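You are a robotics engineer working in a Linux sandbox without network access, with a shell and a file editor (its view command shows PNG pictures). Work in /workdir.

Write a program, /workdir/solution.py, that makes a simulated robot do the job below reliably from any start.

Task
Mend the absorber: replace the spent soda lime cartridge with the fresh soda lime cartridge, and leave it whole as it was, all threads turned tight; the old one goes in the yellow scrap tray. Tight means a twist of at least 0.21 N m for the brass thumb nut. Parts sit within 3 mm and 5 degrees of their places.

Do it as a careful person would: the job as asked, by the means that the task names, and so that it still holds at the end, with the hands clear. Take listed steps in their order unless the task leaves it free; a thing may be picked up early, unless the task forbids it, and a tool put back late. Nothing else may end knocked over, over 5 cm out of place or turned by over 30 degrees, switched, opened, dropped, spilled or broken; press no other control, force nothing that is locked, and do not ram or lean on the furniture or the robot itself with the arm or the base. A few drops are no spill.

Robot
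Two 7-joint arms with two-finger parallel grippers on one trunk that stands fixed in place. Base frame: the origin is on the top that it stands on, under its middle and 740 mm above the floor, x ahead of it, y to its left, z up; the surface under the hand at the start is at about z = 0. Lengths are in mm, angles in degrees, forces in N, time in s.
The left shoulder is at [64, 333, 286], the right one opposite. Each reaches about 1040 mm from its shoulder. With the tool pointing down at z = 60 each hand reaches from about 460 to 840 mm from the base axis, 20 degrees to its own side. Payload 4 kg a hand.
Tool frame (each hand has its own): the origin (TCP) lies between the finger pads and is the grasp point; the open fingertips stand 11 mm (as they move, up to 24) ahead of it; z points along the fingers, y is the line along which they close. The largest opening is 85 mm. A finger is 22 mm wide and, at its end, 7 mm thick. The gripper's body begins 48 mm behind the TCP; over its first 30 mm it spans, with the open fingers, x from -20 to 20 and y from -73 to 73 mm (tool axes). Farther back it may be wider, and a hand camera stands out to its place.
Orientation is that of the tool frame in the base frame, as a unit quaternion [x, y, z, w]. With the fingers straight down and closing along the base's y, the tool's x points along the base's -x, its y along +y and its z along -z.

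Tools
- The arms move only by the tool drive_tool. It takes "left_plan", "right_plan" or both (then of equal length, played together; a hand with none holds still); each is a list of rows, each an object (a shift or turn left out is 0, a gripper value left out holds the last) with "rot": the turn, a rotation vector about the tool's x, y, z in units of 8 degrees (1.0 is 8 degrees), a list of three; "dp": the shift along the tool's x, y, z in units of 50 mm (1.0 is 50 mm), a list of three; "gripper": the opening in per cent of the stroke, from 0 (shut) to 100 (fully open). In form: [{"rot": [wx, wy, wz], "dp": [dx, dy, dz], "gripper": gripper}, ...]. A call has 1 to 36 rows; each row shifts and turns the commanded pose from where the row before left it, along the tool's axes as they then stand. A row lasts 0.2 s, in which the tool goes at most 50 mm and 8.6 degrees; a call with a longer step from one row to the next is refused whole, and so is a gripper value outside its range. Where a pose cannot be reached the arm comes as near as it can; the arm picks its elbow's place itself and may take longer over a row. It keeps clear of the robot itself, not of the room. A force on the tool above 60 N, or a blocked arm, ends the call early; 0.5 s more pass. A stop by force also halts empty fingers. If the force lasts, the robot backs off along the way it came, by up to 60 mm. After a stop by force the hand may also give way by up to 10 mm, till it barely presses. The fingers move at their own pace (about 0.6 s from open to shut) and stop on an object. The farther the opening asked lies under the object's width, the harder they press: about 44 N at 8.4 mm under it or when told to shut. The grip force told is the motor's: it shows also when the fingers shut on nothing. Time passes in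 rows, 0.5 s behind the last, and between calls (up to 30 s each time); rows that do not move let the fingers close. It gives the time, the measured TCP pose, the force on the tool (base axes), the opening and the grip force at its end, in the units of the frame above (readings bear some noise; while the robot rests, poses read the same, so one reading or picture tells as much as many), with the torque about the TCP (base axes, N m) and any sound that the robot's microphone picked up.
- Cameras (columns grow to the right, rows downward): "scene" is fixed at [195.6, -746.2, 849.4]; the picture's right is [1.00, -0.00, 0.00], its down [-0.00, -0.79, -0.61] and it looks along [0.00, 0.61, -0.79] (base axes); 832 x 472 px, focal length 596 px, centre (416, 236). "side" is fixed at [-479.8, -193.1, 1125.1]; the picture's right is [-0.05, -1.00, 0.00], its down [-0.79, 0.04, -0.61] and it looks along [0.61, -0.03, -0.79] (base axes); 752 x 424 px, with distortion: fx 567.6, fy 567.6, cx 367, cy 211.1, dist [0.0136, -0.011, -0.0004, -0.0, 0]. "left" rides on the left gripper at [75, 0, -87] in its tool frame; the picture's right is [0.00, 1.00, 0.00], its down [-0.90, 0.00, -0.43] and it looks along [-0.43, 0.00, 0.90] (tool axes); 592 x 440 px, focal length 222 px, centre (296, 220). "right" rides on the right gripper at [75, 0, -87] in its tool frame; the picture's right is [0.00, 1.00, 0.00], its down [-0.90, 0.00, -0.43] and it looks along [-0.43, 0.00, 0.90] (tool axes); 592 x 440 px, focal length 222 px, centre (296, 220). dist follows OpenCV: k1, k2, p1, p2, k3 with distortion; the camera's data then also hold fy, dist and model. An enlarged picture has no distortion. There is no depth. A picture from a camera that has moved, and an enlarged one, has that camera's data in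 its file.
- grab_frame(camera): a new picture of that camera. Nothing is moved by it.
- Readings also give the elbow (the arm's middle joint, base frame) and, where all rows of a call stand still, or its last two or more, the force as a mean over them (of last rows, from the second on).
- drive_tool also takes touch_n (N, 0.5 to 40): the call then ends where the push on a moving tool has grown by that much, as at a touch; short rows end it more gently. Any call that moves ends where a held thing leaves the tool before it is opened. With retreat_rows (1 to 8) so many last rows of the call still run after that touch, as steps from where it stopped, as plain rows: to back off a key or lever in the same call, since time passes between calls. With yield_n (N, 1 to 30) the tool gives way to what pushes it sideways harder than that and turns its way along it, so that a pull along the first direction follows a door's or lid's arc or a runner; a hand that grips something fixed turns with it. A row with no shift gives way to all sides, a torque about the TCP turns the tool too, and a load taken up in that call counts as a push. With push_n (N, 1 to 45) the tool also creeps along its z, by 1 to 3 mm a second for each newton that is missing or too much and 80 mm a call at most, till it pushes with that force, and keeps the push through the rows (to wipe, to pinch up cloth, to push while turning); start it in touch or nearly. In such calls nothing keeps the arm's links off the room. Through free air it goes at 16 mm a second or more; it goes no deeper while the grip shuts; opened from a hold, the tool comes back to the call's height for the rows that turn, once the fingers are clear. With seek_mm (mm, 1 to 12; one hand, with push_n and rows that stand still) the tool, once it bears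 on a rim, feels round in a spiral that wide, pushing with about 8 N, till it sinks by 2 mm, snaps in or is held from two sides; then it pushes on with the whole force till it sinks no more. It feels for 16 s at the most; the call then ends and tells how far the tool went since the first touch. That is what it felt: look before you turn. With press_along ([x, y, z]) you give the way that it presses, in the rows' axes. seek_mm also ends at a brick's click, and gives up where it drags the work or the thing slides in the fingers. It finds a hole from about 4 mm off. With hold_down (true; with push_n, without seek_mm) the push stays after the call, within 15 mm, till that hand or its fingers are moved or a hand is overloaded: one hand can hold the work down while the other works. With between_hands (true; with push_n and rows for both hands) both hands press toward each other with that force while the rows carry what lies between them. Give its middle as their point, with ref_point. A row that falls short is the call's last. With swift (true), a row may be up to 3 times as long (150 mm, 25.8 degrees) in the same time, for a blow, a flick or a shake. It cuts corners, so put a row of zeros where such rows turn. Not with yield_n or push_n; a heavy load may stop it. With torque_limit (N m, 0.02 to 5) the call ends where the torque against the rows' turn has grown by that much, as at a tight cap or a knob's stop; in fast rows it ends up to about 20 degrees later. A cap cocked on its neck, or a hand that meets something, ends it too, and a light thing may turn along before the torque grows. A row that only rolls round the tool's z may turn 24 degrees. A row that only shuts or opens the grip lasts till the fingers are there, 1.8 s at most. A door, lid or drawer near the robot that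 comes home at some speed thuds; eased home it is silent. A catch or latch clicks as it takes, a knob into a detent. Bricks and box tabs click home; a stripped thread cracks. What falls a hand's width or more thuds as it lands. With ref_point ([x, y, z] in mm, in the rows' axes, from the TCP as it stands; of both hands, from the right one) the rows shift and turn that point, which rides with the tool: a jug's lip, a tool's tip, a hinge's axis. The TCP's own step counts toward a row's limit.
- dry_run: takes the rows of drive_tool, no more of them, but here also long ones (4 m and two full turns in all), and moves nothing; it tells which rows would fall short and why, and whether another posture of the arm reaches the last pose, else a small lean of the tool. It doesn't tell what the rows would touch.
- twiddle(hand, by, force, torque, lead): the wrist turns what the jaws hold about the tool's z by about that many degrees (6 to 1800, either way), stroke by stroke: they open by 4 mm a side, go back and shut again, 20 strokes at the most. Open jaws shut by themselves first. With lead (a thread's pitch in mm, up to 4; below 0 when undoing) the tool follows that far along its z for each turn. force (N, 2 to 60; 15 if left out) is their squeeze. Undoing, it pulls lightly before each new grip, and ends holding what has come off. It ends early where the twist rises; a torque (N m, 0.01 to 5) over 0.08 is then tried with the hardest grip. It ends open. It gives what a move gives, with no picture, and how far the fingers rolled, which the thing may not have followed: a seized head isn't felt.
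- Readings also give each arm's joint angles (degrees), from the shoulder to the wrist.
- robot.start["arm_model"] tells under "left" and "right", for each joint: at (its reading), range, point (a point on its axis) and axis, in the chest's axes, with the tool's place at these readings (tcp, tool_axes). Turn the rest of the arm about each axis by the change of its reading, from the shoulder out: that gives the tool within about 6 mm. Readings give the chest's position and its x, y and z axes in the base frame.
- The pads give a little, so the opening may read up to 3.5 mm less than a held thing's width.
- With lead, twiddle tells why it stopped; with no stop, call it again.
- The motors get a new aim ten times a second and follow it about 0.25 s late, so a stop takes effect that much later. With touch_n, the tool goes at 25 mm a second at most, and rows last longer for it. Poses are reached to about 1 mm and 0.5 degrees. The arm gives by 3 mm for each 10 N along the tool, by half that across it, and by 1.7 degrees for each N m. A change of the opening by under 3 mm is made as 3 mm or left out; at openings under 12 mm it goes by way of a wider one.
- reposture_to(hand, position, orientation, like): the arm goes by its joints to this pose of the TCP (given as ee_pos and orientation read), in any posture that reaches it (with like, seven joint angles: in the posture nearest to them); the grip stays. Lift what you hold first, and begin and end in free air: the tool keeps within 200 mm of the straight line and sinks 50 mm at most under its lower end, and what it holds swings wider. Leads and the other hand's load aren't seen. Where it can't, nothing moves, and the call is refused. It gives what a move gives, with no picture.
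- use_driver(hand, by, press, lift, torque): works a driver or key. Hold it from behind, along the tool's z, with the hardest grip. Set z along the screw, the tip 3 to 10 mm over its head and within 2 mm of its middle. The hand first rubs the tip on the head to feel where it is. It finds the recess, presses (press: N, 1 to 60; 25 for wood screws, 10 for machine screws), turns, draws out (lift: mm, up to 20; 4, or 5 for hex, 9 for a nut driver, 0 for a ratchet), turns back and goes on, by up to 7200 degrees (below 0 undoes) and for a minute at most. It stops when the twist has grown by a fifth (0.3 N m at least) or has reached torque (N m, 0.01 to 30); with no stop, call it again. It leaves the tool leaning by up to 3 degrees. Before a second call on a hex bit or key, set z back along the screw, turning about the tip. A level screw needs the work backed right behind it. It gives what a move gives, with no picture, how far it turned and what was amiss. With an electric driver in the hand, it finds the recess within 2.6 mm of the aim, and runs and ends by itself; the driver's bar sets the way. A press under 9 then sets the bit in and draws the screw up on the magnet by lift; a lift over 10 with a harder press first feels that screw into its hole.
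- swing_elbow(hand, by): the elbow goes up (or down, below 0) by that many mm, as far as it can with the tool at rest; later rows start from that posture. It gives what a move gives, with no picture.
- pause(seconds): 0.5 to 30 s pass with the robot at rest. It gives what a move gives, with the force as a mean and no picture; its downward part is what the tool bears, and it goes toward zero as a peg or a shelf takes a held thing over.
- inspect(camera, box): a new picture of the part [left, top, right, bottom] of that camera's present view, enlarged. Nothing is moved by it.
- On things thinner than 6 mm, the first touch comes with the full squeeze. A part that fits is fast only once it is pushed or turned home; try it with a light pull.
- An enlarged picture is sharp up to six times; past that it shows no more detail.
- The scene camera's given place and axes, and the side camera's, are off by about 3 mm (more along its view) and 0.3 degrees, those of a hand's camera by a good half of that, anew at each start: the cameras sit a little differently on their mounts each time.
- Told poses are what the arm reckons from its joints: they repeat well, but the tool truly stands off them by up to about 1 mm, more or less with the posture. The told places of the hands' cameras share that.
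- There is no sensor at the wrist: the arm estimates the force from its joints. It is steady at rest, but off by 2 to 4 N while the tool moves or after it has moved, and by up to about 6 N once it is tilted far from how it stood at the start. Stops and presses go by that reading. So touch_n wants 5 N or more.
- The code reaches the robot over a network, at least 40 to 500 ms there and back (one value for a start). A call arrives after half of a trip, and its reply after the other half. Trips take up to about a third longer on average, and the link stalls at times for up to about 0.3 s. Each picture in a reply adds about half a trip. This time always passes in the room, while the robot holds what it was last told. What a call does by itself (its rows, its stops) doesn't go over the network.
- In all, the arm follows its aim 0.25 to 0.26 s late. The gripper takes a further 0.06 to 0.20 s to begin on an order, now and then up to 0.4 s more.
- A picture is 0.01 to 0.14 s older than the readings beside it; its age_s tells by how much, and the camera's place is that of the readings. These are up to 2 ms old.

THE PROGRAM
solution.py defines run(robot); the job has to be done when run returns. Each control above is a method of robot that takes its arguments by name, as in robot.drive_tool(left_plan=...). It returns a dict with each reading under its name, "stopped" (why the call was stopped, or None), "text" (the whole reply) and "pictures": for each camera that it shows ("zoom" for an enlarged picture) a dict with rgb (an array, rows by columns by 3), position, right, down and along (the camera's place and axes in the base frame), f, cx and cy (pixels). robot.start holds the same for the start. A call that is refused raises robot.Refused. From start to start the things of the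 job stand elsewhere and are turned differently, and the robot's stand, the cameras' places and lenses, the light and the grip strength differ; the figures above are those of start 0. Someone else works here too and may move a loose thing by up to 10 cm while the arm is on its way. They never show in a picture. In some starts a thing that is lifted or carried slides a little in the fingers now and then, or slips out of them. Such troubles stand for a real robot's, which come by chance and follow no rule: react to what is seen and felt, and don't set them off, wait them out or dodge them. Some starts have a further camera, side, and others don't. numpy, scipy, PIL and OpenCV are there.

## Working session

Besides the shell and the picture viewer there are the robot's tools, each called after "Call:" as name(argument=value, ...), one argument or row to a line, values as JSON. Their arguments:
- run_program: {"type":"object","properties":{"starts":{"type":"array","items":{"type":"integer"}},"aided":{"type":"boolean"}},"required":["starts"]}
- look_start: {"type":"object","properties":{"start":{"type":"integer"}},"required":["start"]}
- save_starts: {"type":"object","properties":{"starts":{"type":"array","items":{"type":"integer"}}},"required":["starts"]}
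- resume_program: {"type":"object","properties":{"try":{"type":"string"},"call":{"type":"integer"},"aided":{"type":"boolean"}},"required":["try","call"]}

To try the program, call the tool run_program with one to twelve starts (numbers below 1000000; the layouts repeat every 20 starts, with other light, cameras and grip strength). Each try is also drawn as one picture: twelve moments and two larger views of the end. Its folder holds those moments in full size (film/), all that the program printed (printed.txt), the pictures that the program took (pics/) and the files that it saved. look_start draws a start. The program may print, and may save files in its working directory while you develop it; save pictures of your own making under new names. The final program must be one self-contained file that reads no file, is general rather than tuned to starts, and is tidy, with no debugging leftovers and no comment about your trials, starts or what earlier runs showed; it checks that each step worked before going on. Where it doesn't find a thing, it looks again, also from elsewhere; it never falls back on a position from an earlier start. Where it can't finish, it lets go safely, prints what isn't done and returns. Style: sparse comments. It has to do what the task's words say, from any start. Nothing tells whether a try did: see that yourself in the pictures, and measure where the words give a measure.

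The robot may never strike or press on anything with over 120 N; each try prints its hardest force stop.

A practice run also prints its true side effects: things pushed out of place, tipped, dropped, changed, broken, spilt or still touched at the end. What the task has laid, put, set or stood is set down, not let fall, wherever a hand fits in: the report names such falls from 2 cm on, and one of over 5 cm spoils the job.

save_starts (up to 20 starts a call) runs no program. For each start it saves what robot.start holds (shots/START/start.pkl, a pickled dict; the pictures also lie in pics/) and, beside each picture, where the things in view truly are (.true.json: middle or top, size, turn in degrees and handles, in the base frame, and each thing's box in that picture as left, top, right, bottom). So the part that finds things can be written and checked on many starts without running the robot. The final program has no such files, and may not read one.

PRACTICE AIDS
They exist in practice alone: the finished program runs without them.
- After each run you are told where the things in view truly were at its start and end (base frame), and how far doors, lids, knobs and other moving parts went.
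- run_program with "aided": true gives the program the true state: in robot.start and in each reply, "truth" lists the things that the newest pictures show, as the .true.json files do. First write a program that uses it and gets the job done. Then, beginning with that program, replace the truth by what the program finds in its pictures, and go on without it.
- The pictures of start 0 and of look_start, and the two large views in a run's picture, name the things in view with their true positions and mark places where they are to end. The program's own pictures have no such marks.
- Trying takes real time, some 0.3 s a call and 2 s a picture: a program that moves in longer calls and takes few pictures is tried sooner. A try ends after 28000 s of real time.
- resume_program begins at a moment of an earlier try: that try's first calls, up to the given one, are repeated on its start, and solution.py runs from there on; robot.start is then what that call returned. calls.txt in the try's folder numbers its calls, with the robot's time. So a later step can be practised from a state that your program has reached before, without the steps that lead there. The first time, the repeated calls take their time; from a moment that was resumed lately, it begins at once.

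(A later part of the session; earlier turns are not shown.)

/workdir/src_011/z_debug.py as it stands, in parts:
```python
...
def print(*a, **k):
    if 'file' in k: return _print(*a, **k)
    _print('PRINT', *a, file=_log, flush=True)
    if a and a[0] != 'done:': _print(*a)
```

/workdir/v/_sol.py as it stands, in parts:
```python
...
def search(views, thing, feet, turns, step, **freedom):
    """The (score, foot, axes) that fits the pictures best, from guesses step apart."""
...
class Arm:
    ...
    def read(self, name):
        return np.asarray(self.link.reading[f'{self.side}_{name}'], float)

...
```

```bash
cd /workdir; cat v/r1.txt | grep BAD | cut -c1-300; f=runs/012_start47/log.txt; n=$(grep -n 'done: seat the fresh' $f | cut -d: -f1); tail -n +$n $f | head -75 | cut -c1-210
```

```text
PRINT done: seat the fresh cartridge
> take seal ring [353.1  90.4  22.5 -90.0   0.0]
#197 t452 drive l n15 g[72]  -> [353.6  90.0  54.4 -90.0  -0.2] w72.4 F[-0.6 -0.4  0.5] Mz-0.01 q3 9 
#198 inspect left
   S35 seal ring v1 score 0.95 [352.9  90.4   0.0] yaw0.0 lean0.0 cpu0.1 true [353.0, 89.0] z0.0 yaw-104.0 tilt0
#199 t453 drive l n1 g[]  -> [353.7  90.0  47.0 -90.0   0.1] w72.4 F[ 0.1 -1.5  0.8] Mz0.01 q3 8 
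#200 t455 drive l n5 g[] {'touch_n': 9} -> [354.3  90.0  23.5 -90.1  -0.0] w72.4 F[-0.4 -0.4  0.7] Mz0.14 q3 7 
#201 t456 drive l n1 g[]  -> [353.0  89.5  23.5 -90.1  -0.0] w72.4 F[-0.4 -0.7  0.3] Mz0.13 q3 7 
#202 t457 drive l n1 g[]  -> [353.0  91.1  22.3 -90.1  -0.0] w72.4 F[-0.3 -1.3  0.2] Mz0.11 q3 7 
#203 inspect left
   S36 seal ring v1 score 0.92 [353.1  90.5   0.0] yaw0.0 lean0.0 cpu0.1 true [353.0, 89.0] z0.0 yaw-104.0 tilt0
#204 t458 drive l n1 g[52]  -> [353.1  91.0  22.3 -90.1  -0.0] w55.1 F[-0.4 -1.5  0.2] Mz0.09 q3 6 
#205 t460 drive l n5 g[] {'touch_n': 35} -> [353.1  91.2  47.3 -90.1  -0.0] w55.1 F[ 0.9 -0.3 -0.7] Mz-0.18 q3 8 
> put seat[ 262.7 -179.3   90.0] [ 262.7 -179.3  112.5  -90.1    0.0]
#206 t464 drive l n15 g[]  -> [ 261.7 -179.2  168.6  -90.2    0.1] w55.1 F[ 1.2 -0.6  1.0] Mz-0.08 q3 10 
> aim_load seat[ 262.7 -179.3   90.0]
#207 inspect left
   H0 0.85 off [0.2 0.0 0.0]
   S37 seal ring v1 score 0.85 [ 261.7 -180.1  146.5] yaw-0.1 lean0.2 cpu0.1 true [262.0, -181.0] z146.0 yaw-104.0 tilt0
  = [ 262.8 -178.6  112.3  -90.2   -0.0]
#208 t465 drive l n1 g[]  -> [ 263.1 -178.1  168.0  -90.1    0.1] w55.1 F[ 0.9 -1.1  0.6] Mz-0.08 q3 10 
> lower [ 262.8 -178.6  112.3  -90.2   -0.0] 8
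#209 t467 drive l n9 g[] {'touch_n': 9} -> [ 262.3 -177.6  124.1  -90.1    0.0] w55.1 F[-0.3 -0.3  1.4] Mz-0.04 q3 9 
#210 t468 drive l n1 g[]  -> [ 263.0 -179.0  124.1  -90.1    0.1] w55.1 F[-0.1 -0.7  1.0] Mz-0.08 q3 9 
#211 t469 drive l n1 g[]  -> [ 262.9 -178.8  124.0  -90.1    0.1] w55.1 F[-0.1 -0.7  1.0] Mz-0.09 q3 9 
#212 t473 drive l n14 g[] {'touch_n': 6} -> [ 263.2 -179.3  111.9  -90.6   -0.2] w55.1 F[ 1.1 -1.5  6.0] Mz-0.06 q3 9 
! lower: nothing bears the part
! put: nothing bears the part
PRINT seal ring: nothing bears the part
> recover seal ring
#213 t476 drive l n12 g[] {'touch_n': 30} -> [ 262.9 -179.0  164.0  -90.6   -0.3] w55.1 F[ 0.0 -1.0 -0.8] Mz-0.15 q3 9 
> put seat[ 262.7 -179.3   90.0] [ 262.7 -179.3  112.5  -90.6   -0.3]
#214 t477 drive l n1 g[]  -> [ 262.9 -178.6  168.7  -90.6   -0.3] w55.1 F[-0.2 -1.1 -1.1] Mz-0.17 q3 9 
> aim_load seat[ 262.7 -179.3   90.0]
#215 inspect left
   H0 0.00 off [ 0.2 -0.1  0.0]
   S38 seal ring v1 score 0.00 [ 261.7 -169.4  187.1] yaw-0.1 lean0.0 cpu0.0 true [263.0, -180.0] z146.0 yaw-105.0 tilt0
   S39 seal ring v1 score 0.08 [ 261.7 -169.0  187.2] yaw-0.2 lean26.2 cpu0.0 true [263.0, -180.0] z146.0 yaw-105.0 tilt0
  = [ 264.4 -178.7   55.6  -90.6   -0.4]
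#216 t479 drive l n4 g[]  -> [ 264.1 -178.8  111.8  -90.5   -0.3] w55.1 F[-0.2 -1.0  0.9] Mz0.07 q3 10 
> lower [ 264.4 -178.7   55.6  -90.6   -0.4] 8
#217 t480 drive l n9 g[] {'touch_n': 9} -> [ 264.1 -179.6  111.3  -90.6   -0.1] w55.1 F[-0.6 -1.1  0.1] Mz-0.02 q3 9 stopped in row 3 (left hand): the force on the tool changed by as much
  = 55.662872811844714
#218 t497 drive l n2 g[] {'push_n': 10, 'press_along': [0.001406378315766941, -0.0014223826209250284, 0.9999979994618551], 'seek_mm': 4} -> [ 266.2 -177.0  111.0  -92.5    0.3] w55.1 F[-9.7 -3.3 10.6] Mz-0.19 q
   NOTE left joints allow a turn about the tool's z of: [190.0, -240.0] | the left tool went since the first touch: [2.2, 2.8, -0.3]
! put: the seal ring does not go down
PRINT seal ring: the seal ring does not go down
> recover seal ring
#219 t500 drive l n12 g[] {'touch_n': 30} -> [ 274.0 -172.7  161.8  -91.9   -0.3] w55.1 F[-0.9 -1.0 -1.0] Mz-0.18 q3 8 
> put table[190.7 -17.3   0.0] [190.7 -17.3  22.5 -91.9  -0.3]
#220 t504 drive l n10 g[]  -> [190.4 -17.3  47.0 -91.9  -0.5] w55.1 F[-0.6 -0.4  0.4] Mz0.05 q3 5 
> aim_load table[190.7 -17.3   0.0]
#221 inspect left
   H0 0.00 off [ 0.3 -0.2 -0.0]
   S40 seal ring v1 score 0.05 [189.8  -7.8  65.1] yaw-0.1 lean0.0 cpu0.0 true [190.0, -18.0] z27.0 yaw-104.0 tilt1
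   S41 seal ring v1 score 0.06 [189.8  -7.3  65.1] yaw-0.3 lean25.3 cpu0.0 true [190.0, -18.0] z27.0 yaw-104.0 tilt1
  = [191.9 -16.6 -34.4 -91.9  -0.3]
#222 t506 drive l n4 g[]  -> [191.3 -15.9  20.2 -91.9  -0.2] w55.1 F[-2.5 -0.5  3.7] Mz-0.05 q3 3 stopped in row 4 (left hand): the force on the tool passed its limit a
> lower [191.9 -16.6 -34.4 -91.9  -0.3] 0.0
#223 t507 drive l n11 g[] {'touch_n': 9} -> [191.4 -15.6  20.2 -91.9  -0.3] w55.1 F[-2.0  0.5  2.1] Mz-0.08 q3 3 stopped in row 2 (left hand): the force on the tool changed by as much
  = 54.584349158797025
! put: the seal ring does not go down
PRINT seal ring: the seal ring does not go down
> recover seal ring
#224 t509 drive l n9 g[] {'touch_n': 30} -> [191.3 -15.2  62.7 -91.9  -0.3] w55.1 F[-0.9  0.2 -1.0] Mz-0.19 q3 4 
> put seat[ 262.7 -179.3   90.0] [ 262.7 -179.3  112.5  -91.9   -0.3]
#225 t513 drive l n10 g[]  -> [ 263.6 -178.7  168.6  -91.9   -0.4] w55.1 F[-2.1  0.2 -0.3] Mz-0.03 q3 5 
> aim_load seat[ 262.7 -179.3   90.0]
#226 inspect left
   H0 0.00 off [ 0.4 -0.3 -0.0]
   S42 seal ring v1 score 0.06 [ 263.3 -169.3  186.5] yaw-0.1 lean0.0 cpu0.0 true [263.0, -180.0] z149.0 yaw-104.0 tilt0
   S43 seal ring v1 score 0.08 [ 262.9 -169.0  186.9] yaw-0.3 lean24.5 cpu0.0 true [263.0, -180.0] z149.0 yaw-104.0 tilt0
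  = [ 264.0 -178.6   55.6  -91.9   -0.2]
#227 t514 drive l n4 g[]  -> [ 263.9 -178.8  117.1  -91.9    0.5] w55.1 F[-2.0  1.0  9.9] Mz0.05 q3 4 
> lower [ 264.0 -178.6   55.6  -91.9   -0.2] 8
```

```bash
cd /workdir && f=runs/012_start53/log.txt; n=$(grep -n 'nothing bears' $f | head -1 | cut -d: -f1); tail -n +$((n-16)) $f | head -36 | cut -c1-210; echo ......; n=$(grep -n 'done: take off the seal' $f | cut -d: -f1); tail -n +$n $f | head -64 | cut -c1-210
```

```text
#96 t275 drive l n16 g[20]  -> [ 210.5 -262.1  144.9   64.3   -0.1] w27.6 F[ 0.5 -1.5  0.3] Mz0.06 q3 23 
#97 t276 drive l n3 g[] {'touch_n': 10} -> [ 210.4 -262.2  149.3   64.1   -0.1] w27.6 F[ 0.4 -0.6 -1.5] Mz0.06 q3 23 
#98 t278 drive l n5 g[] {'touch_n': 35} -> [ 211.1 -262.4  169.7   64.1   -0.1] w27.6 F[ 1.1 -1.5 -2.2] Mz-0.02 q3 24 
> put table[ 280.5 -332.9    0.0] [ 280.5 -332.9   27.0  -89.9    0.0]
#99 t280 drive l n9 g[]  -> [ 260.9 -319.0  164.0   -2.4   -0.3] w27.6 F[-0.3 -0.1 -0.2] Mz0.00 q3 10 
#100 t283 drive l n9 g[]  -> [ 275.2 -329.6  123.2  -68.1   -0.2] w27.6 F[ 1.3 -1.9  1.0] Mz0.05 q3 0 
#101 t284 drive l n5 g[]  -> [ 280.4 -332.8   49.7  -89.7   -0.2] w27.6 F[1.6 0.2 1.1] Mz0.01 q3 -0 
> aim_load table[ 280.5 -332.9    0.0]
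#102 inspect left
   H0 0.82 off [-1.4  0.2 -0.1]
   S12 thumb nut v1 score 0.84 [ 280.1 -333.5   25.1] yaw-153.8 lean1.9 cpu0.2 true [279.0, -333.0] z25.0 yaw26.0 tilt0
  = [ 280.7 -334.4   26.9  -89.7   -0.1]
#103 t286 drive l n1 g[]  -> [ 280.7 -334.0   49.9  -89.7   -0.2] w27.6 F[1.9 0.3 0.3] Mz0.05 q3 -0 
> lower [ 280.7 -334.4   26.9  -89.7   -0.1] 0.0
#104 t287 drive l n5 g[] {'touch_n': 9} -> [ 280.4 -334.1   30.1  -89.7   -0.2] w27.6 F[ 0.4 -1.4  1.0] Mz-0.03 q3 -0 
#105 t289 drive l n7 g[] {'touch_n': 6} -> [ 280.7 -334.9   25.1  -89.7   -0.1] w27.6 F[-0.4  0.2  4.9] Mz0.04 q3 -0 
! lower: nothing bears the part
! put: nothing bears the part
PRINT thumb nut: nothing bears the part
> recover thumb nut
#106 t292 drive l n9 g[] {'touch_n': 30} -> [ 280.4 -334.1   65.1  -89.7   -0.2] w27.6 F[ 1.3 -0.5 -2.5] Mz-0.13 q3 -0 
> put table[ 280.5 -332.9    0.0] [ 280.5 -332.9   27.0   79.2   -0.2]
#107 t295 drive l n9 g[]  -> [ 279.3 -333.4   59.5  -20.7   -0.3] w27.6 F[ 0.6 -0.3 -1.6] Mz-0.08 q3 10 
#108 t298 drive l n9 g[]  -> [ 280.5 -333.5   54.8   48.7   -0.2] w27.6 F[ 0.3 -0.1 -0.4] Mz0.00 q3 19 
#109 t299 drive l n4 g[]  -> [ 280.9 -332.4   50.3   79.4   -0.1] w27.6 F[ 0.2 -2.2 -0.7] Mz0.03 q3 24 
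> aim_load table[ 280.5 -332.9    0.0]
#110 inspect left
   H0 0.23 off [-0.1  0.4  0.0]
   S13 thumb nut v1 score 0.75 [ 281.8 -330.6   28.5] yaw15.3 lean0.0 cpu0.2 true [280.0, -333.0] z25.0 yaw-165.0 tilt0
   S14 thumb nut v1 score 0.74 [ 282.3 -328.0   30.7] yaw15.3 lean4.0 cpu0.2 true [280.0, -333.0] z25.0 yaw-165.0 tilt0
  = [ 279.5 -334.7   21.8   79.4   -0.1]
#111 t301 drive l n1 g[]  -> [ 279.1 -334.3   45.2   79.1   -0.2] w27.6 F[ 1.1 -1.3 -0.1] Mz0.01 q3 24 
> lower [ 279.5 -334.7   21.8   79.4   -0.1] 0.0
#112 t302 drive l n5 g[] {'touch_n': 9} -> [ 279.4 -334.9   25.3   79.3   -0.3] w27.6 F[ 1.6 -0.6  1.1] Mz-0.06 q3 23 
#113 t304 drive l n7 g[] {'touch_n': 6} -> [ 279.5 -335.1   24.9   79.3   -0.2] w27.6 F[ 2.1 -0.5  1.0] Mz0.01 q3 23 stopped in row 6 (left hand): the force on the tool changed by as much
#114 t306 drive l n7 g[] {'touch_n': 6} -> [ 279.6 -335.1   24.9   79.4   -0.2] w27.6 F[1.1 0.2 1.6] Mz0.06 q3 23 stopped in row 5 (left hand): the force on the tool changed by as much
......
PRINT done: take off the seal ring
> take spent cartridge [ 172.5 -224.9   82.0  -74.9   12.0]
#151 t363 drive l n14 g[76]  -> [ 173.0 -225.3  141.3  -74.8   12.0] w76.0 F[ 0.7 -1.1  0.8] Mz-0.02 q3 -6 
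#152 inspect left
   S24 spent cartridge v1 score 0.95 [ 172.1 -224.1   29.9] yaw0.0 lean0.0 cpu0.1 true [172.0, -224.0] z30.0 yaw-45.0 tilt0
#153 t364 drive l n1 g[]  -> [ 172.3 -225.3  133.2  -74.8   12.0] w76.0 F[2.2 0.1 0.6] Mz-0.06 q3 -6 
#154 t367 drive l n11 g[] {'touch_n': 9} -> [ 172.6 -224.3   81.8  -74.9   11.5] w76.0 F[ 1.1 -0.7  1.8] Mz-0.05 q3 -5 
#155 inspect left
   S25 spent cartridge v1 score 0.90 [ 172.5 -223.9   30.1] yaw0.0 lean0.0 cpu0.1 true [172.0, -224.0] z30.0 yaw-45.0 tilt0
#156 t369 drive l n1 g[47]  -> [ 172.6 -224.2   82.0  -74.9   11.6] w55.5 F[ 1.1 -0.9  2.1] Mz-0.25 q3 -5 
#157 t371 drive l n9 g[] {'touch_n': 35} -> [ 172.3 -224.1  122.3  -74.9   11.6] w55.5 F[ 0.3 -1.8 -1.9] Mz-0.12 q3 -6 
#158 t373 drive l n5 g[]  -> [ 171.9 -224.1  195.8  -74.9   11.5] w55.5 F[ 0.8 -0.3 -3.1] Mz-0.07 q3 -7 
> put table[ 568.5 -152.9    0.0] [ 568.5 -152.9   52.0    0.1   12.0]
#159 t377 drive l n17 g[]  -> [ 567.9 -152.8   78.0    0.1   12.3] w55.5 F[ 0.8 -0.5 -2.6] Mz0.02 q3 14 
> aim_load table[ 568.5 -152.9    0.0]
#160 inspect left
   H0 0.92 off [-0.0  0.2  0.1]
   S26 spent cartridge v1 score 0.92 [ 568.3 -153.0   26.0] yaw75.0 lean0.7 cpu0.2 true [568.0, -153.0] z25.0 yaw30.0 tilt1
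  = [ 568.8 -152.8   52.0    0.1   11.5]
#161 t379 drive l n1 g[]  -> [ 568.4 -152.2   77.2    0.1   11.5] w55.5 F[ 0.9 -0.3 -1.4] Mz0.09 q3 13 
> lower [ 568.8 -152.8   52.0    0.1   11.5] 0.0
#162 t380 drive l n5 g[] {'touch_n': 9} -> [ 568.8 -152.5   56.1    0.1   11.5] w55.5 F[ 2.1 -1.8  0.1] Mz0.03 q3 13 
#163 t382 drive l n7 g[] {'touch_n': 6} -> [ 569.3 -153.0   52.0    0.1   11.6] w55.5 F[ 3.1 -1.9  5.6] Mz0.11 q3 13 
! lower: nothing bears the part
! put: nothing bears the part
PRINT spent cartridge: nothing bears the part
> recover spent cartridge
#164 t385 drive l n8 g[] {'touch_n': 30} -> [ 569.2 -152.2   87.2    0.1   11.5] w55.5 F[ 0.7 -1.5 -3.7] Mz-0.01 q3 13 
> put table[ 568.5 -152.9    0.0] [ 568.5 -152.9   52.0    0.2   11.5]
#165 t386 drive l n1 g[]  -> [ 567.7 -153.5   77.0    0.1   11.5] w55.5 F[ 1.7 -2.9 -1.0] Mz0.13 q3 13 
> aim_load table[ 568.5 -152.9    0.0]
#166 inspect left
   H0 0.13 off [0.3 0.3 0.0]
   S27 spent cartridge v1 score 0.63 [ 569.2 -153.4   32.9] yaw75.0 lean0.0 cpu0.2 true [567.0, -154.0] z25.0 yaw30.0 tilt0
   S28 spent cartridge v1 score 0.62 [ 564.0 -153.7   33.6] yaw75.1 lean5.1 cpu0.1 true [567.0, -154.0] z25.0 yaw30.0 tilt0
  = [ 567.0 -153.0   44.1    0.1   11.5]
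#167 t388 drive l n1 g[]  -> [ 566.7 -153.4   69.1    0.1   11.4] w55.5 F[ 1.4 -0.9 -1.1] Mz0.07 q3 13 
> lower [ 567.0 -153.0   44.1    0.1   11.5] 0.0
#168 t389 drive l n5 g[] {'touch_n': 9} -> [ 567.4 -153.5   51.9    0.1   11.4] w55.5 F[ 3.0 -1.5  3.5] Mz-0.01 q3 13 
#169 t391 drive l n8 g[] {'touch_n': 6} -> [ 566.9 -153.6   52.0    0.1   11.5] w55.5 F[ 1.6 -1.1 -0.2] Mz0.03 q3 13 stopped in row 5 (left hand): the force on the tool changed by as much
#170 t393 drive l n10 g[] {'touch_n': 6} -> [ 567.6 -153.7   52.0    0.1   11.5] w55.5 F[ 1.0 -1.3  0.0] Mz-0.01 q3 13 stopped in row 5 (left hand): the force on the tool changed by as much
  = 7.948487418689901
! put: the spent cartridge does not go down
PRINT spent cartridge: the spent cartridge does not go down
> recover spent cartridge
#171 t395 drive l n8 g[] {'touch_n': 30} -> [ 567.9 -153.6   91.9    0.1   11.4] w55.5 F[ 2.3 -1.2 -3.8] Mz-0.01 q3 13 
PRINT Stopped: there is no room to set the spent cartridge down. Not done: put the spent cartridge in the tray; seat the fresh cartridge; put the seal ring back; put the lid back; run the first nut down; run th
> withdraw
PRINT The hand could not be drawn well clear: there is no room to set the spent cartridge down
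END
PRINT cpu 21
```

```bash
cd /workdir && f=runs/012_start55/log.txt; n=$(grep -n 'done: put the spent' $f | cut -d: -f1); tail -n +$n $f | head -44 | cut -c1-200; for s in 20 59; do echo ==== $s; f=runs/012_start$s/log.txt; n=$(grep -n 'left the tool' $f | head -1 | cut -d: -f1); tail -n +$((n-6)) $f | head -26 | cut -c1-220; done
```

```text
PRINT done: put the spent cartridge in the tray
> take fresh cartridge [179.0 122.8  52.0 -60.0 -12.0]
#168 t420 drive l n12 g[76]  -> [179.1 123.0 110.3 -59.8 -11.7] w76.2 F[-0.3  0.2  2.4] Mz0.10 q3 14 
#169 inspect left
   S26 fresh cartridge v1 score 0.09 [163.4 144.4   0.0] yaw0.0 lean0.0 cpu0.1 true [129.0, 201.0] z0.0 yaw135.0 tilt0
! take: the fresh cartridge is not where it was
PRINT fresh cartridge: the fresh cartridge is not where it was
> recover fresh cartridge
#170 t421 drive l n1 g[76]  -> [179.2 123.0 110.2 -59.8 -11.9] w76.2 F[-0.2 -0.3  2.2] Mz0.12 q3 14 
#171 t422 drive l n1 g[] {'touch_n': 30} -> [179.3 123.0 110.3 -59.8 -11.9] w76.2 F[-0.3 -0.2  2.3] Mz0.09 q3 14 
#172 inspect left
   S27 fresh cartridge v1 score 0.10 [163.8 142.8   0.0] yaw0.0 lean0.0 cpu0.1 true [129.0, 201.0] z0.0 yaw135.0 tilt0
> hunt fresh cartridge
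#173 t424 drive l n3 g[85]  -> [179.3 123.2 200.1 -60.1   0.3] w85.3 F[ 0.0 -2.5  0.2] Mz-0.11 q3 14 
#174 inspect left
   S28 fresh cartridge v1 score 0.82 [128.8 200.7   0.0] yaw0.0 lean0.0 cpu0.3 true [129.0, 201.0] z0.0 yaw135.0 tilt0
> take fresh cartridge [128.8 200.7  52.0 -60.0 -24.0]
#175 t428 drive l n4 g[76]  -> [129.0 200.9 110.3 -60.3 -24.1] w76.5 F[-1.9 -0.4  2.1] Mz-0.09 q3 16 
#176 inspect left
   S29 fresh cartridge v1 score 0.72 [128.7 201.1   0.0] yaw0.0 lean0.0 cpu0.1 true [129.0, 201.0] z0.0 yaw135.0 tilt0
#177 t430 drive l n1 g[]  -> [129.2 200.9 102.0 -60.3 -24.0] w76.5 F[-1.8 -0.9  3.9] Mz-0.18 q3 16 
#178 t433 drive l n11 g[] {'touch_n': 9} -> [128.6 201.5  51.9 -59.9 -24.1] w76.5 F[-0.3 -0.3  3.2] Mz0.05 q3 13 
#179 inspect left
   S30 fresh cartridge v1 score 0.62 [129.2 200.6   0.0] yaw0.0 lean0.0 cpu0.1 true [129.0, 201.0] z0.0 yaw135.0 tilt0
#180 t434 drive l n1 g[]  -> [128.5 201.6  51.8 -59.9 -24.1] w76.5 F[-0.3 -0.2  3.1] Mz0.04 q3 12 
#181 t435 drive l n1 g[]  -> [129.5 200.6  51.7 -59.9 -24.1] w76.5 F[-1.0 -0.8  2.9] Mz-0.09 q3 13 
#182 t437 drive l n1 g[47]  -> [129.7 200.4  51.8 -59.9 -24.1] w56.1 F[-0.9 -0.9  2.9] Mz-0.06 q3 13 
#183 t439 drive l n5 g[] {'touch_n': 35} -> [130.3 200.4  77.6 -59.9 -24.1] w56.1 F[-1.7 -1.2  0.4] Mz-0.19 q3 14 
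> put table[-189.0  114.9    0.0] [-189.0  114.9   52.0 -195.1  -24.0]
! put: there is no clear way
PRINT fresh cartridge: there is no clear way
> recover fresh cartridge
#184 t444 drive l n4 g[] {'touch_n': 30} -> [129.9 200.3  92.0 -59.9 -24.1] w56.1 F[-2.8 -1.0  0.4] Mz-0.41 q3 14 
> put table[-189.0  114.9    0.0] [-189.0  114.9   52.0 -194.9  -24.1]
! put: there is no clear way
PRINT fresh cartridge: there is no clear way
> recover fresh cartridge
#185 t449 drive l n1 g[] {'touch_n': 30} -> [130.0 200.3  91.9 -59.9 -24.1] w56.1 F[-2.8 -1.0  0.4] Mz-0.42 q3 14 
> put table[-189.0  114.9    0.0] [-189.0  114.9   52.0 -194.9  -24.1]
! put: there is no clear way
PRINT fresh cartridge: there is no clear way
> recover fresh cartridge
#186 t453 drive l n1 g[] {'touch_n': 30} -> [130.0 200.3  91.9 -59.9 -24.1] w56.1 F[-2.9 -1.0  0.4] Mz-0.42 q3 14 
> put table[-189.0  114.9    0.0] [-189.0  114.9   52.0 -194.9  -24.1]
==== 20
#160 t420 drive l n10 g[] {'touch_n': 9} -> [158.7  25.0  51.4 -29.8 -12.1] w76.4 F[ 0.7 -0.2  2.5] Mz0.12 q3 -4 
#161 inspect left
   S28 fresh cartridge v1 score 0.78 [158.7  25.5   0.0] yaw0.0 lean0.0 cpu0.1 true [159.0, 26.0] z0.0 yaw-154.0 tilt0
#162 t423 drive l n1 g[47]  -> [158.9  24.8  51.7 -29.8 -12.1] w56.0 F[ 1.0 -0.6  1.4] Mz0.08 q3 -4 
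#163 t424 drive l n5 g[] {'touch_n': 35} -> [158.9  24.1  76.8 -29.9 -11.9] w56.0 F[-0.4 -0.8 -3.4] Mz-0.04 q3 -4 
> put seat[ 207.0 -189.3   30.0] [ 207.0 -189.3   82.0  -59.9  -12.0]
#164 t426 drive l n11 g[]  -> [166.6  11.6 169.3 -32.9 -11.8] w46.7 F[0.1 0.6 0.6] Mz0.04 q3 -2 stopped in row 4 (left hand): the held thing left the tool; the comman
! put: stopped in row 4 (left hand): the held thing left the tool; the commanded pose is now the measured one
PRINT fresh cartridge: stopped in row 4 (left hand): the held thing left the tool; the commanded pose is now the measured one
> recover fresh cartridge
#165 t428 drive l n1 g[76]  -> [166.6  11.4 169.3 -32.9 -11.8] w76.0 F[0.0 0.8 0.7] Mz0.01 q3 -2 
#166 t429 drive l n1 g[] {'touch_n': 30} -> [166.6  11.4 169.3 -32.9 -11.8] w76.0 F[0.0 0.6 0.7] Mz0.01 q3 -2 
#167 inspect left
   S29 fresh cartridge v1 score 0.00 [166.7   6.3 117.7] yaw0.0 lean0.0 cpu0.0 true [165.0, 23.0] z0.0 yaw-144.0 tilt0
> hunt fresh cartridge
#168 t431 drive l n2 g[85]  -> [166.4  12.5 199.9 -31.5  -0.0] w84.7 F[ 0.5  0.8 -0.1] Mz-0.12 q3 -1 
#169 inspect left
   S30 fresh cartridge v1 score 0.85 [165.0  22.3   0.0] yaw0.0 lean0.0 cpu0.3 true [165.0, 23.0] z0.0 yaw-144.0 tilt0
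> take fresh cartridge [165.0  22.3  52.0 -30.0   0.0]
#170 t434 drive l n3 g[76]  -> [164.9  22.7 109.4 -30.0  -0.2] w76.0 F[-0.3 -0.6  1.8] Mz0.06 q3 -1 
#171 inspect left
   S31 fresh cartridge v1 score 0.77 [164.5  22.4   0.0] yaw0.0 lean0.0 cpu0.1 true [165.0, 23.0] z0.0 yaw-144.0 tilt0
#172 t436 drive l n1 g[]  -> [164.5  22.2 101.7 -30.0  -0.2] w76.0 F[ 0.6 -0.3  0.9] Mz0.04 q3 -1 
#173 t438 drive l n10 g[] {'touch_n': 9} -> [164.9  22.4  51.9 -30.1  -0.2] w76.0 F[ 0.4 -0.1  2.4] Mz0.03 q3 -1 
#174 inspect left
   S32 fresh cartridge v1 score 0.79 [164.5  22.7   0.0] yaw0.0 lean0.0 cpu0.1 true [165.0, 23.0] z0.0 yaw-144.0 tilt0
==== 59
#166 inspect right
   S29 fresh cartridge v1 score 0.73 [413.0 221.4   0.0] yaw0.0 lean0.0 cpu0.1 true [413.0, 222.0] z0.0 yaw147.0 tilt0
#167 t470 drive r n1 g[]  -> [412.9 221.3  52.2  45.0   0.1] w75.6 F[-1.3  0.0 -0.6] Mz0.01 q3 12 
#168 t472 drive r n1 g[47]  -> [413.1 221.4  52.4  45.0  -0.0] w55.6 F[-1.7  0.2 -1.0] Mz0.02 q3 12 
#169 t474 drive r n6 g[] {'touch_n': 35} -> [413.1 221.1  78.0  45.0  -0.0] w55.6 F[-1.7 -0.4 -1.5] Mz0.11 q3 12 
> put seat[270.8 182.0  30.0] [270.8 182.0  82.0  75.1   0.0]
#170 t476 drive r n9 g[]  -> [383.1 215.7 189.2  50.7   0.1] w46.8 F[-0.9  0.1 -0.6] Mz0.05 q3 11 stopped in row 6 (right hand): the held thing left the tool; the comma
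! put: stopped in row 6 (right hand): the held thing left the tool; the commanded pose is now the measured one
PRINT fresh cartridge: stopped in row 6 (right hand): the held thing left the tool; the commanded pose is now the measured one
> recover fresh cartridge
#171 t477 drive r n1 g[76]  -> [383.0 215.9 189.2  50.7  -0.0] w76.0 F[-0.9  0.5 -1.3] Mz0.07 q3 11 
#172 t479 drive r n1 g[] {'touch_n': 30} -> [383.0 215.9 189.2  50.7  -0.0] w76.0 F[-0.9  0.4 -1.3] Mz0.07 q3 11 
#173 inspect right
   S30 fresh cartridge v1 score 0.10 [378.9 219.9 137.2] yaw0.0 lean0.0 cpu0.1 true [411.0, 245.0] z0.0 yaw145.0 tilt0
> hunt fresh cartridge
#174 t481 drive r n3 g[85]  -> [383.5 215.0 259.7  59.3   0.2] w84.8 F[-0.8  0.2 -0.9] Mz0.18 q3 9 
#175 inspect right
   S31 fresh cartridge v1 score 0.92 [411.6 246.4   0.0] yaw0.0 lean0.0 cpu0.5 true [411.0, 245.0] z0.0 yaw145.0 tilt0
> take fresh cartridge [411.6 246.4  52.0  45.0   0.0]
#176 t486 drive r n5 g[76]  -> [411.4 246.7 110.9  45.1  -0.3] w76.0 F[-0.5 -0.4 -0.6] Mz0.09 q3 10 
#177 inspect right
   S32 fresh cartridge v1 score 0.76 [411.3 245.2   0.0] yaw0.0 lean0.0 cpu0.1 true [411.0, 245.0] z0.0 yaw145.0 tilt0
#178 t488 drive r n1 g[]  -> [410.6 245.1 102.9  45.0   0.1] w76.0 F[-1.2  1.1 -0.6] Mz0.11 q3 10 
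#179 t491 drive r n11 g[] {'touch_n': 9} -> [410.7 245.5  52.1  45.0   0.1] w76.0 F[-1.7 -1.8  0.5] Mz0.16 q3 10 
#180 inspect right
   S33 fresh cartridge v1 score 0.78 [411.1 244.9   0.0] yaw0.0 lean0.0 cpu0.1 true [411.0, 245.0] z0.0 yaw145.0 tilt0
```

```bash
cd /workdir && cat > st.py <<'EOF'
import sys,glob,re,numpy as np
for d in sorted(sum((glob.glob(f'runs/{r}_start*') for r in sys.argv[1:]),[])):
    L=open(d+'/log.txt').read().split('\n'); out=[]; name=''
    for i,l in enumerate(L):
        if l.startswith('> take'): name=l.split()[2][:3]
        if l.startswith('> put'): kind=l.split()[2][:2]
        m=re.match(r'   H0 (\S+) off \[(.*)\]',l)
        if m:
            off=np.array(m[2].split(),float)
            if float(m[1])<0.5 or abs(off).max()>2: out.append(f'<{name} H{m[1]} {off}>')
        if l.startswith('> lower') and kind=='se':
            j=i
            while j<len(L)-1 and not L[j].startswith(('  = ','!')): j+=1
            h=L[j][4:8]; k=j; seek=''
            while k<len(L)-1 and not L[k].startswith(('PRINT','> ')):
                m=re.search(r'first touch: \[(.*)\]',L[k])
                if m: seek='s('+m[1].replace(' ','')+')'
                k+=1
            out.append(f'{name}:{h}{seek}')
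    print(d[5:],' '.join(out))
EOF
python3 st.py 011 012 | cut -c1-330
```

```text
011_start11 fre:4.09 sea:0.16 cla:0.02
011_start17 <thu H0.80 [-2.1  0.2 -0.1]> fre:4.18s(-0.2,1.2,-4.4) sea:-0.1 cla:2.49s(1.4,3.1,-2.6) thu:0.05 thu:-0.0
011_start20 <thu H0.81 [-2.2  0.5 -0.1]>
011_start27 <thu H0.46 [-0.9  0.6 -0.1]> <thu H0.39 [-0.6  0.6 -0.1]> fre:4.73s(0.1,0.0,-4.2) sea:-0.0 cla:6.83s(0.6,-0.4,-7.1) thu:-0.1 thu:-0.1
011_start33 <thu H0.83 [-2.8 -0.1 -0.1]> fre:3.35 sea:-0.2 cla:6.79s(-0.9,2.4,-7.0) thu:11.8s(-0.3,0.4,-11.6) thu:0.05
011_start5 fre:4.38s(-0.1,1.8,-4.1) sea:0.12 cla:0.18 thu:0.15 thu:-0.2
012_start11 fre:4.18 sea:0.00 cla:0.29 thu:-0.5 thu:-0.3
012_start20 <thu H0.81 [-2.1  0.3 -0.1]> fre:4.16s(-1.1,0.2,-4.1) sea:-0.0 cla:0.12 thu:-0.0 thu:-0.2
012_start42 <sea H0.20 [-0.4  0.9 -0. ]> fre:3.59 sea:0.22 <cla H0.23 [ 0.  -0.3  0. ]> cla:-1.3 thu:-0.2 thu:-0.0
012_start43 <thu H0.43 [-0.  -0.6 -0. ]> <cla H0.09 [-0.2 -0.5  0. ]> fre:0.13 sea:-0.1 cla:-0.3 thu:-0.1 thu:-0.0
012_start44 <thu H0.83 [-2.4 -0.7 -0.1]> fre:1.57 sea:-0.0 cla:7.09s(-1.0,2.3,-7.0) thu:-0.2 thu:-0.0
012_start46 fre:4.20 sea:-0.7 cla:-0.2 thu:0.11 thu:-0.1
012_start47 <thu H0.78 [-2.2 -0.1 -0. ]> fre:4.14 sea:wer: <sea H0.00 [ 0.2 -0.1  0. ]> sea:55.6s(2.2,2.8,-0.3) <sea H0.00 [ 0.3 -0.2 -0. ]> <sea H0.00 [ 0.4 -0.3 -0. ]> sea:53.8s(0.9,0.1,-0.8) <sea H0.00 [ 0.4  0.  -0.1]> <sea H0.00 [-0.   0.2  0. ]> sea:54.1s(-0.4,0.4,0.0) <sea H0.05 [ 0.4 -0.3  0. ]> <sea H0.02 [-0.2 -0.   0.
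012_start48 <thu H0.77 [-2.4  0.7 -0.1]> fre:4.52 sea:-0.0 cla:-0.0 thu:0.08 thu:-0.1
012_start52 fre:4.06 sea:0.04 cla:0.06 thu:0.15 thu:-0.0
012_start53 <thu H0.23 [-0.1  0.4  0. ]> <spe H0.13 [0.3 0.3 0. ]>
012_start55 
012_start59 <thu H0.67 [-2.7  0.2 -0.1]> <thu H0.78 [-2.1  0.7 -0.1]> fre:3.69 sea:-0.1 cla:-0.1 thu:0.21 thu:-0.1
```

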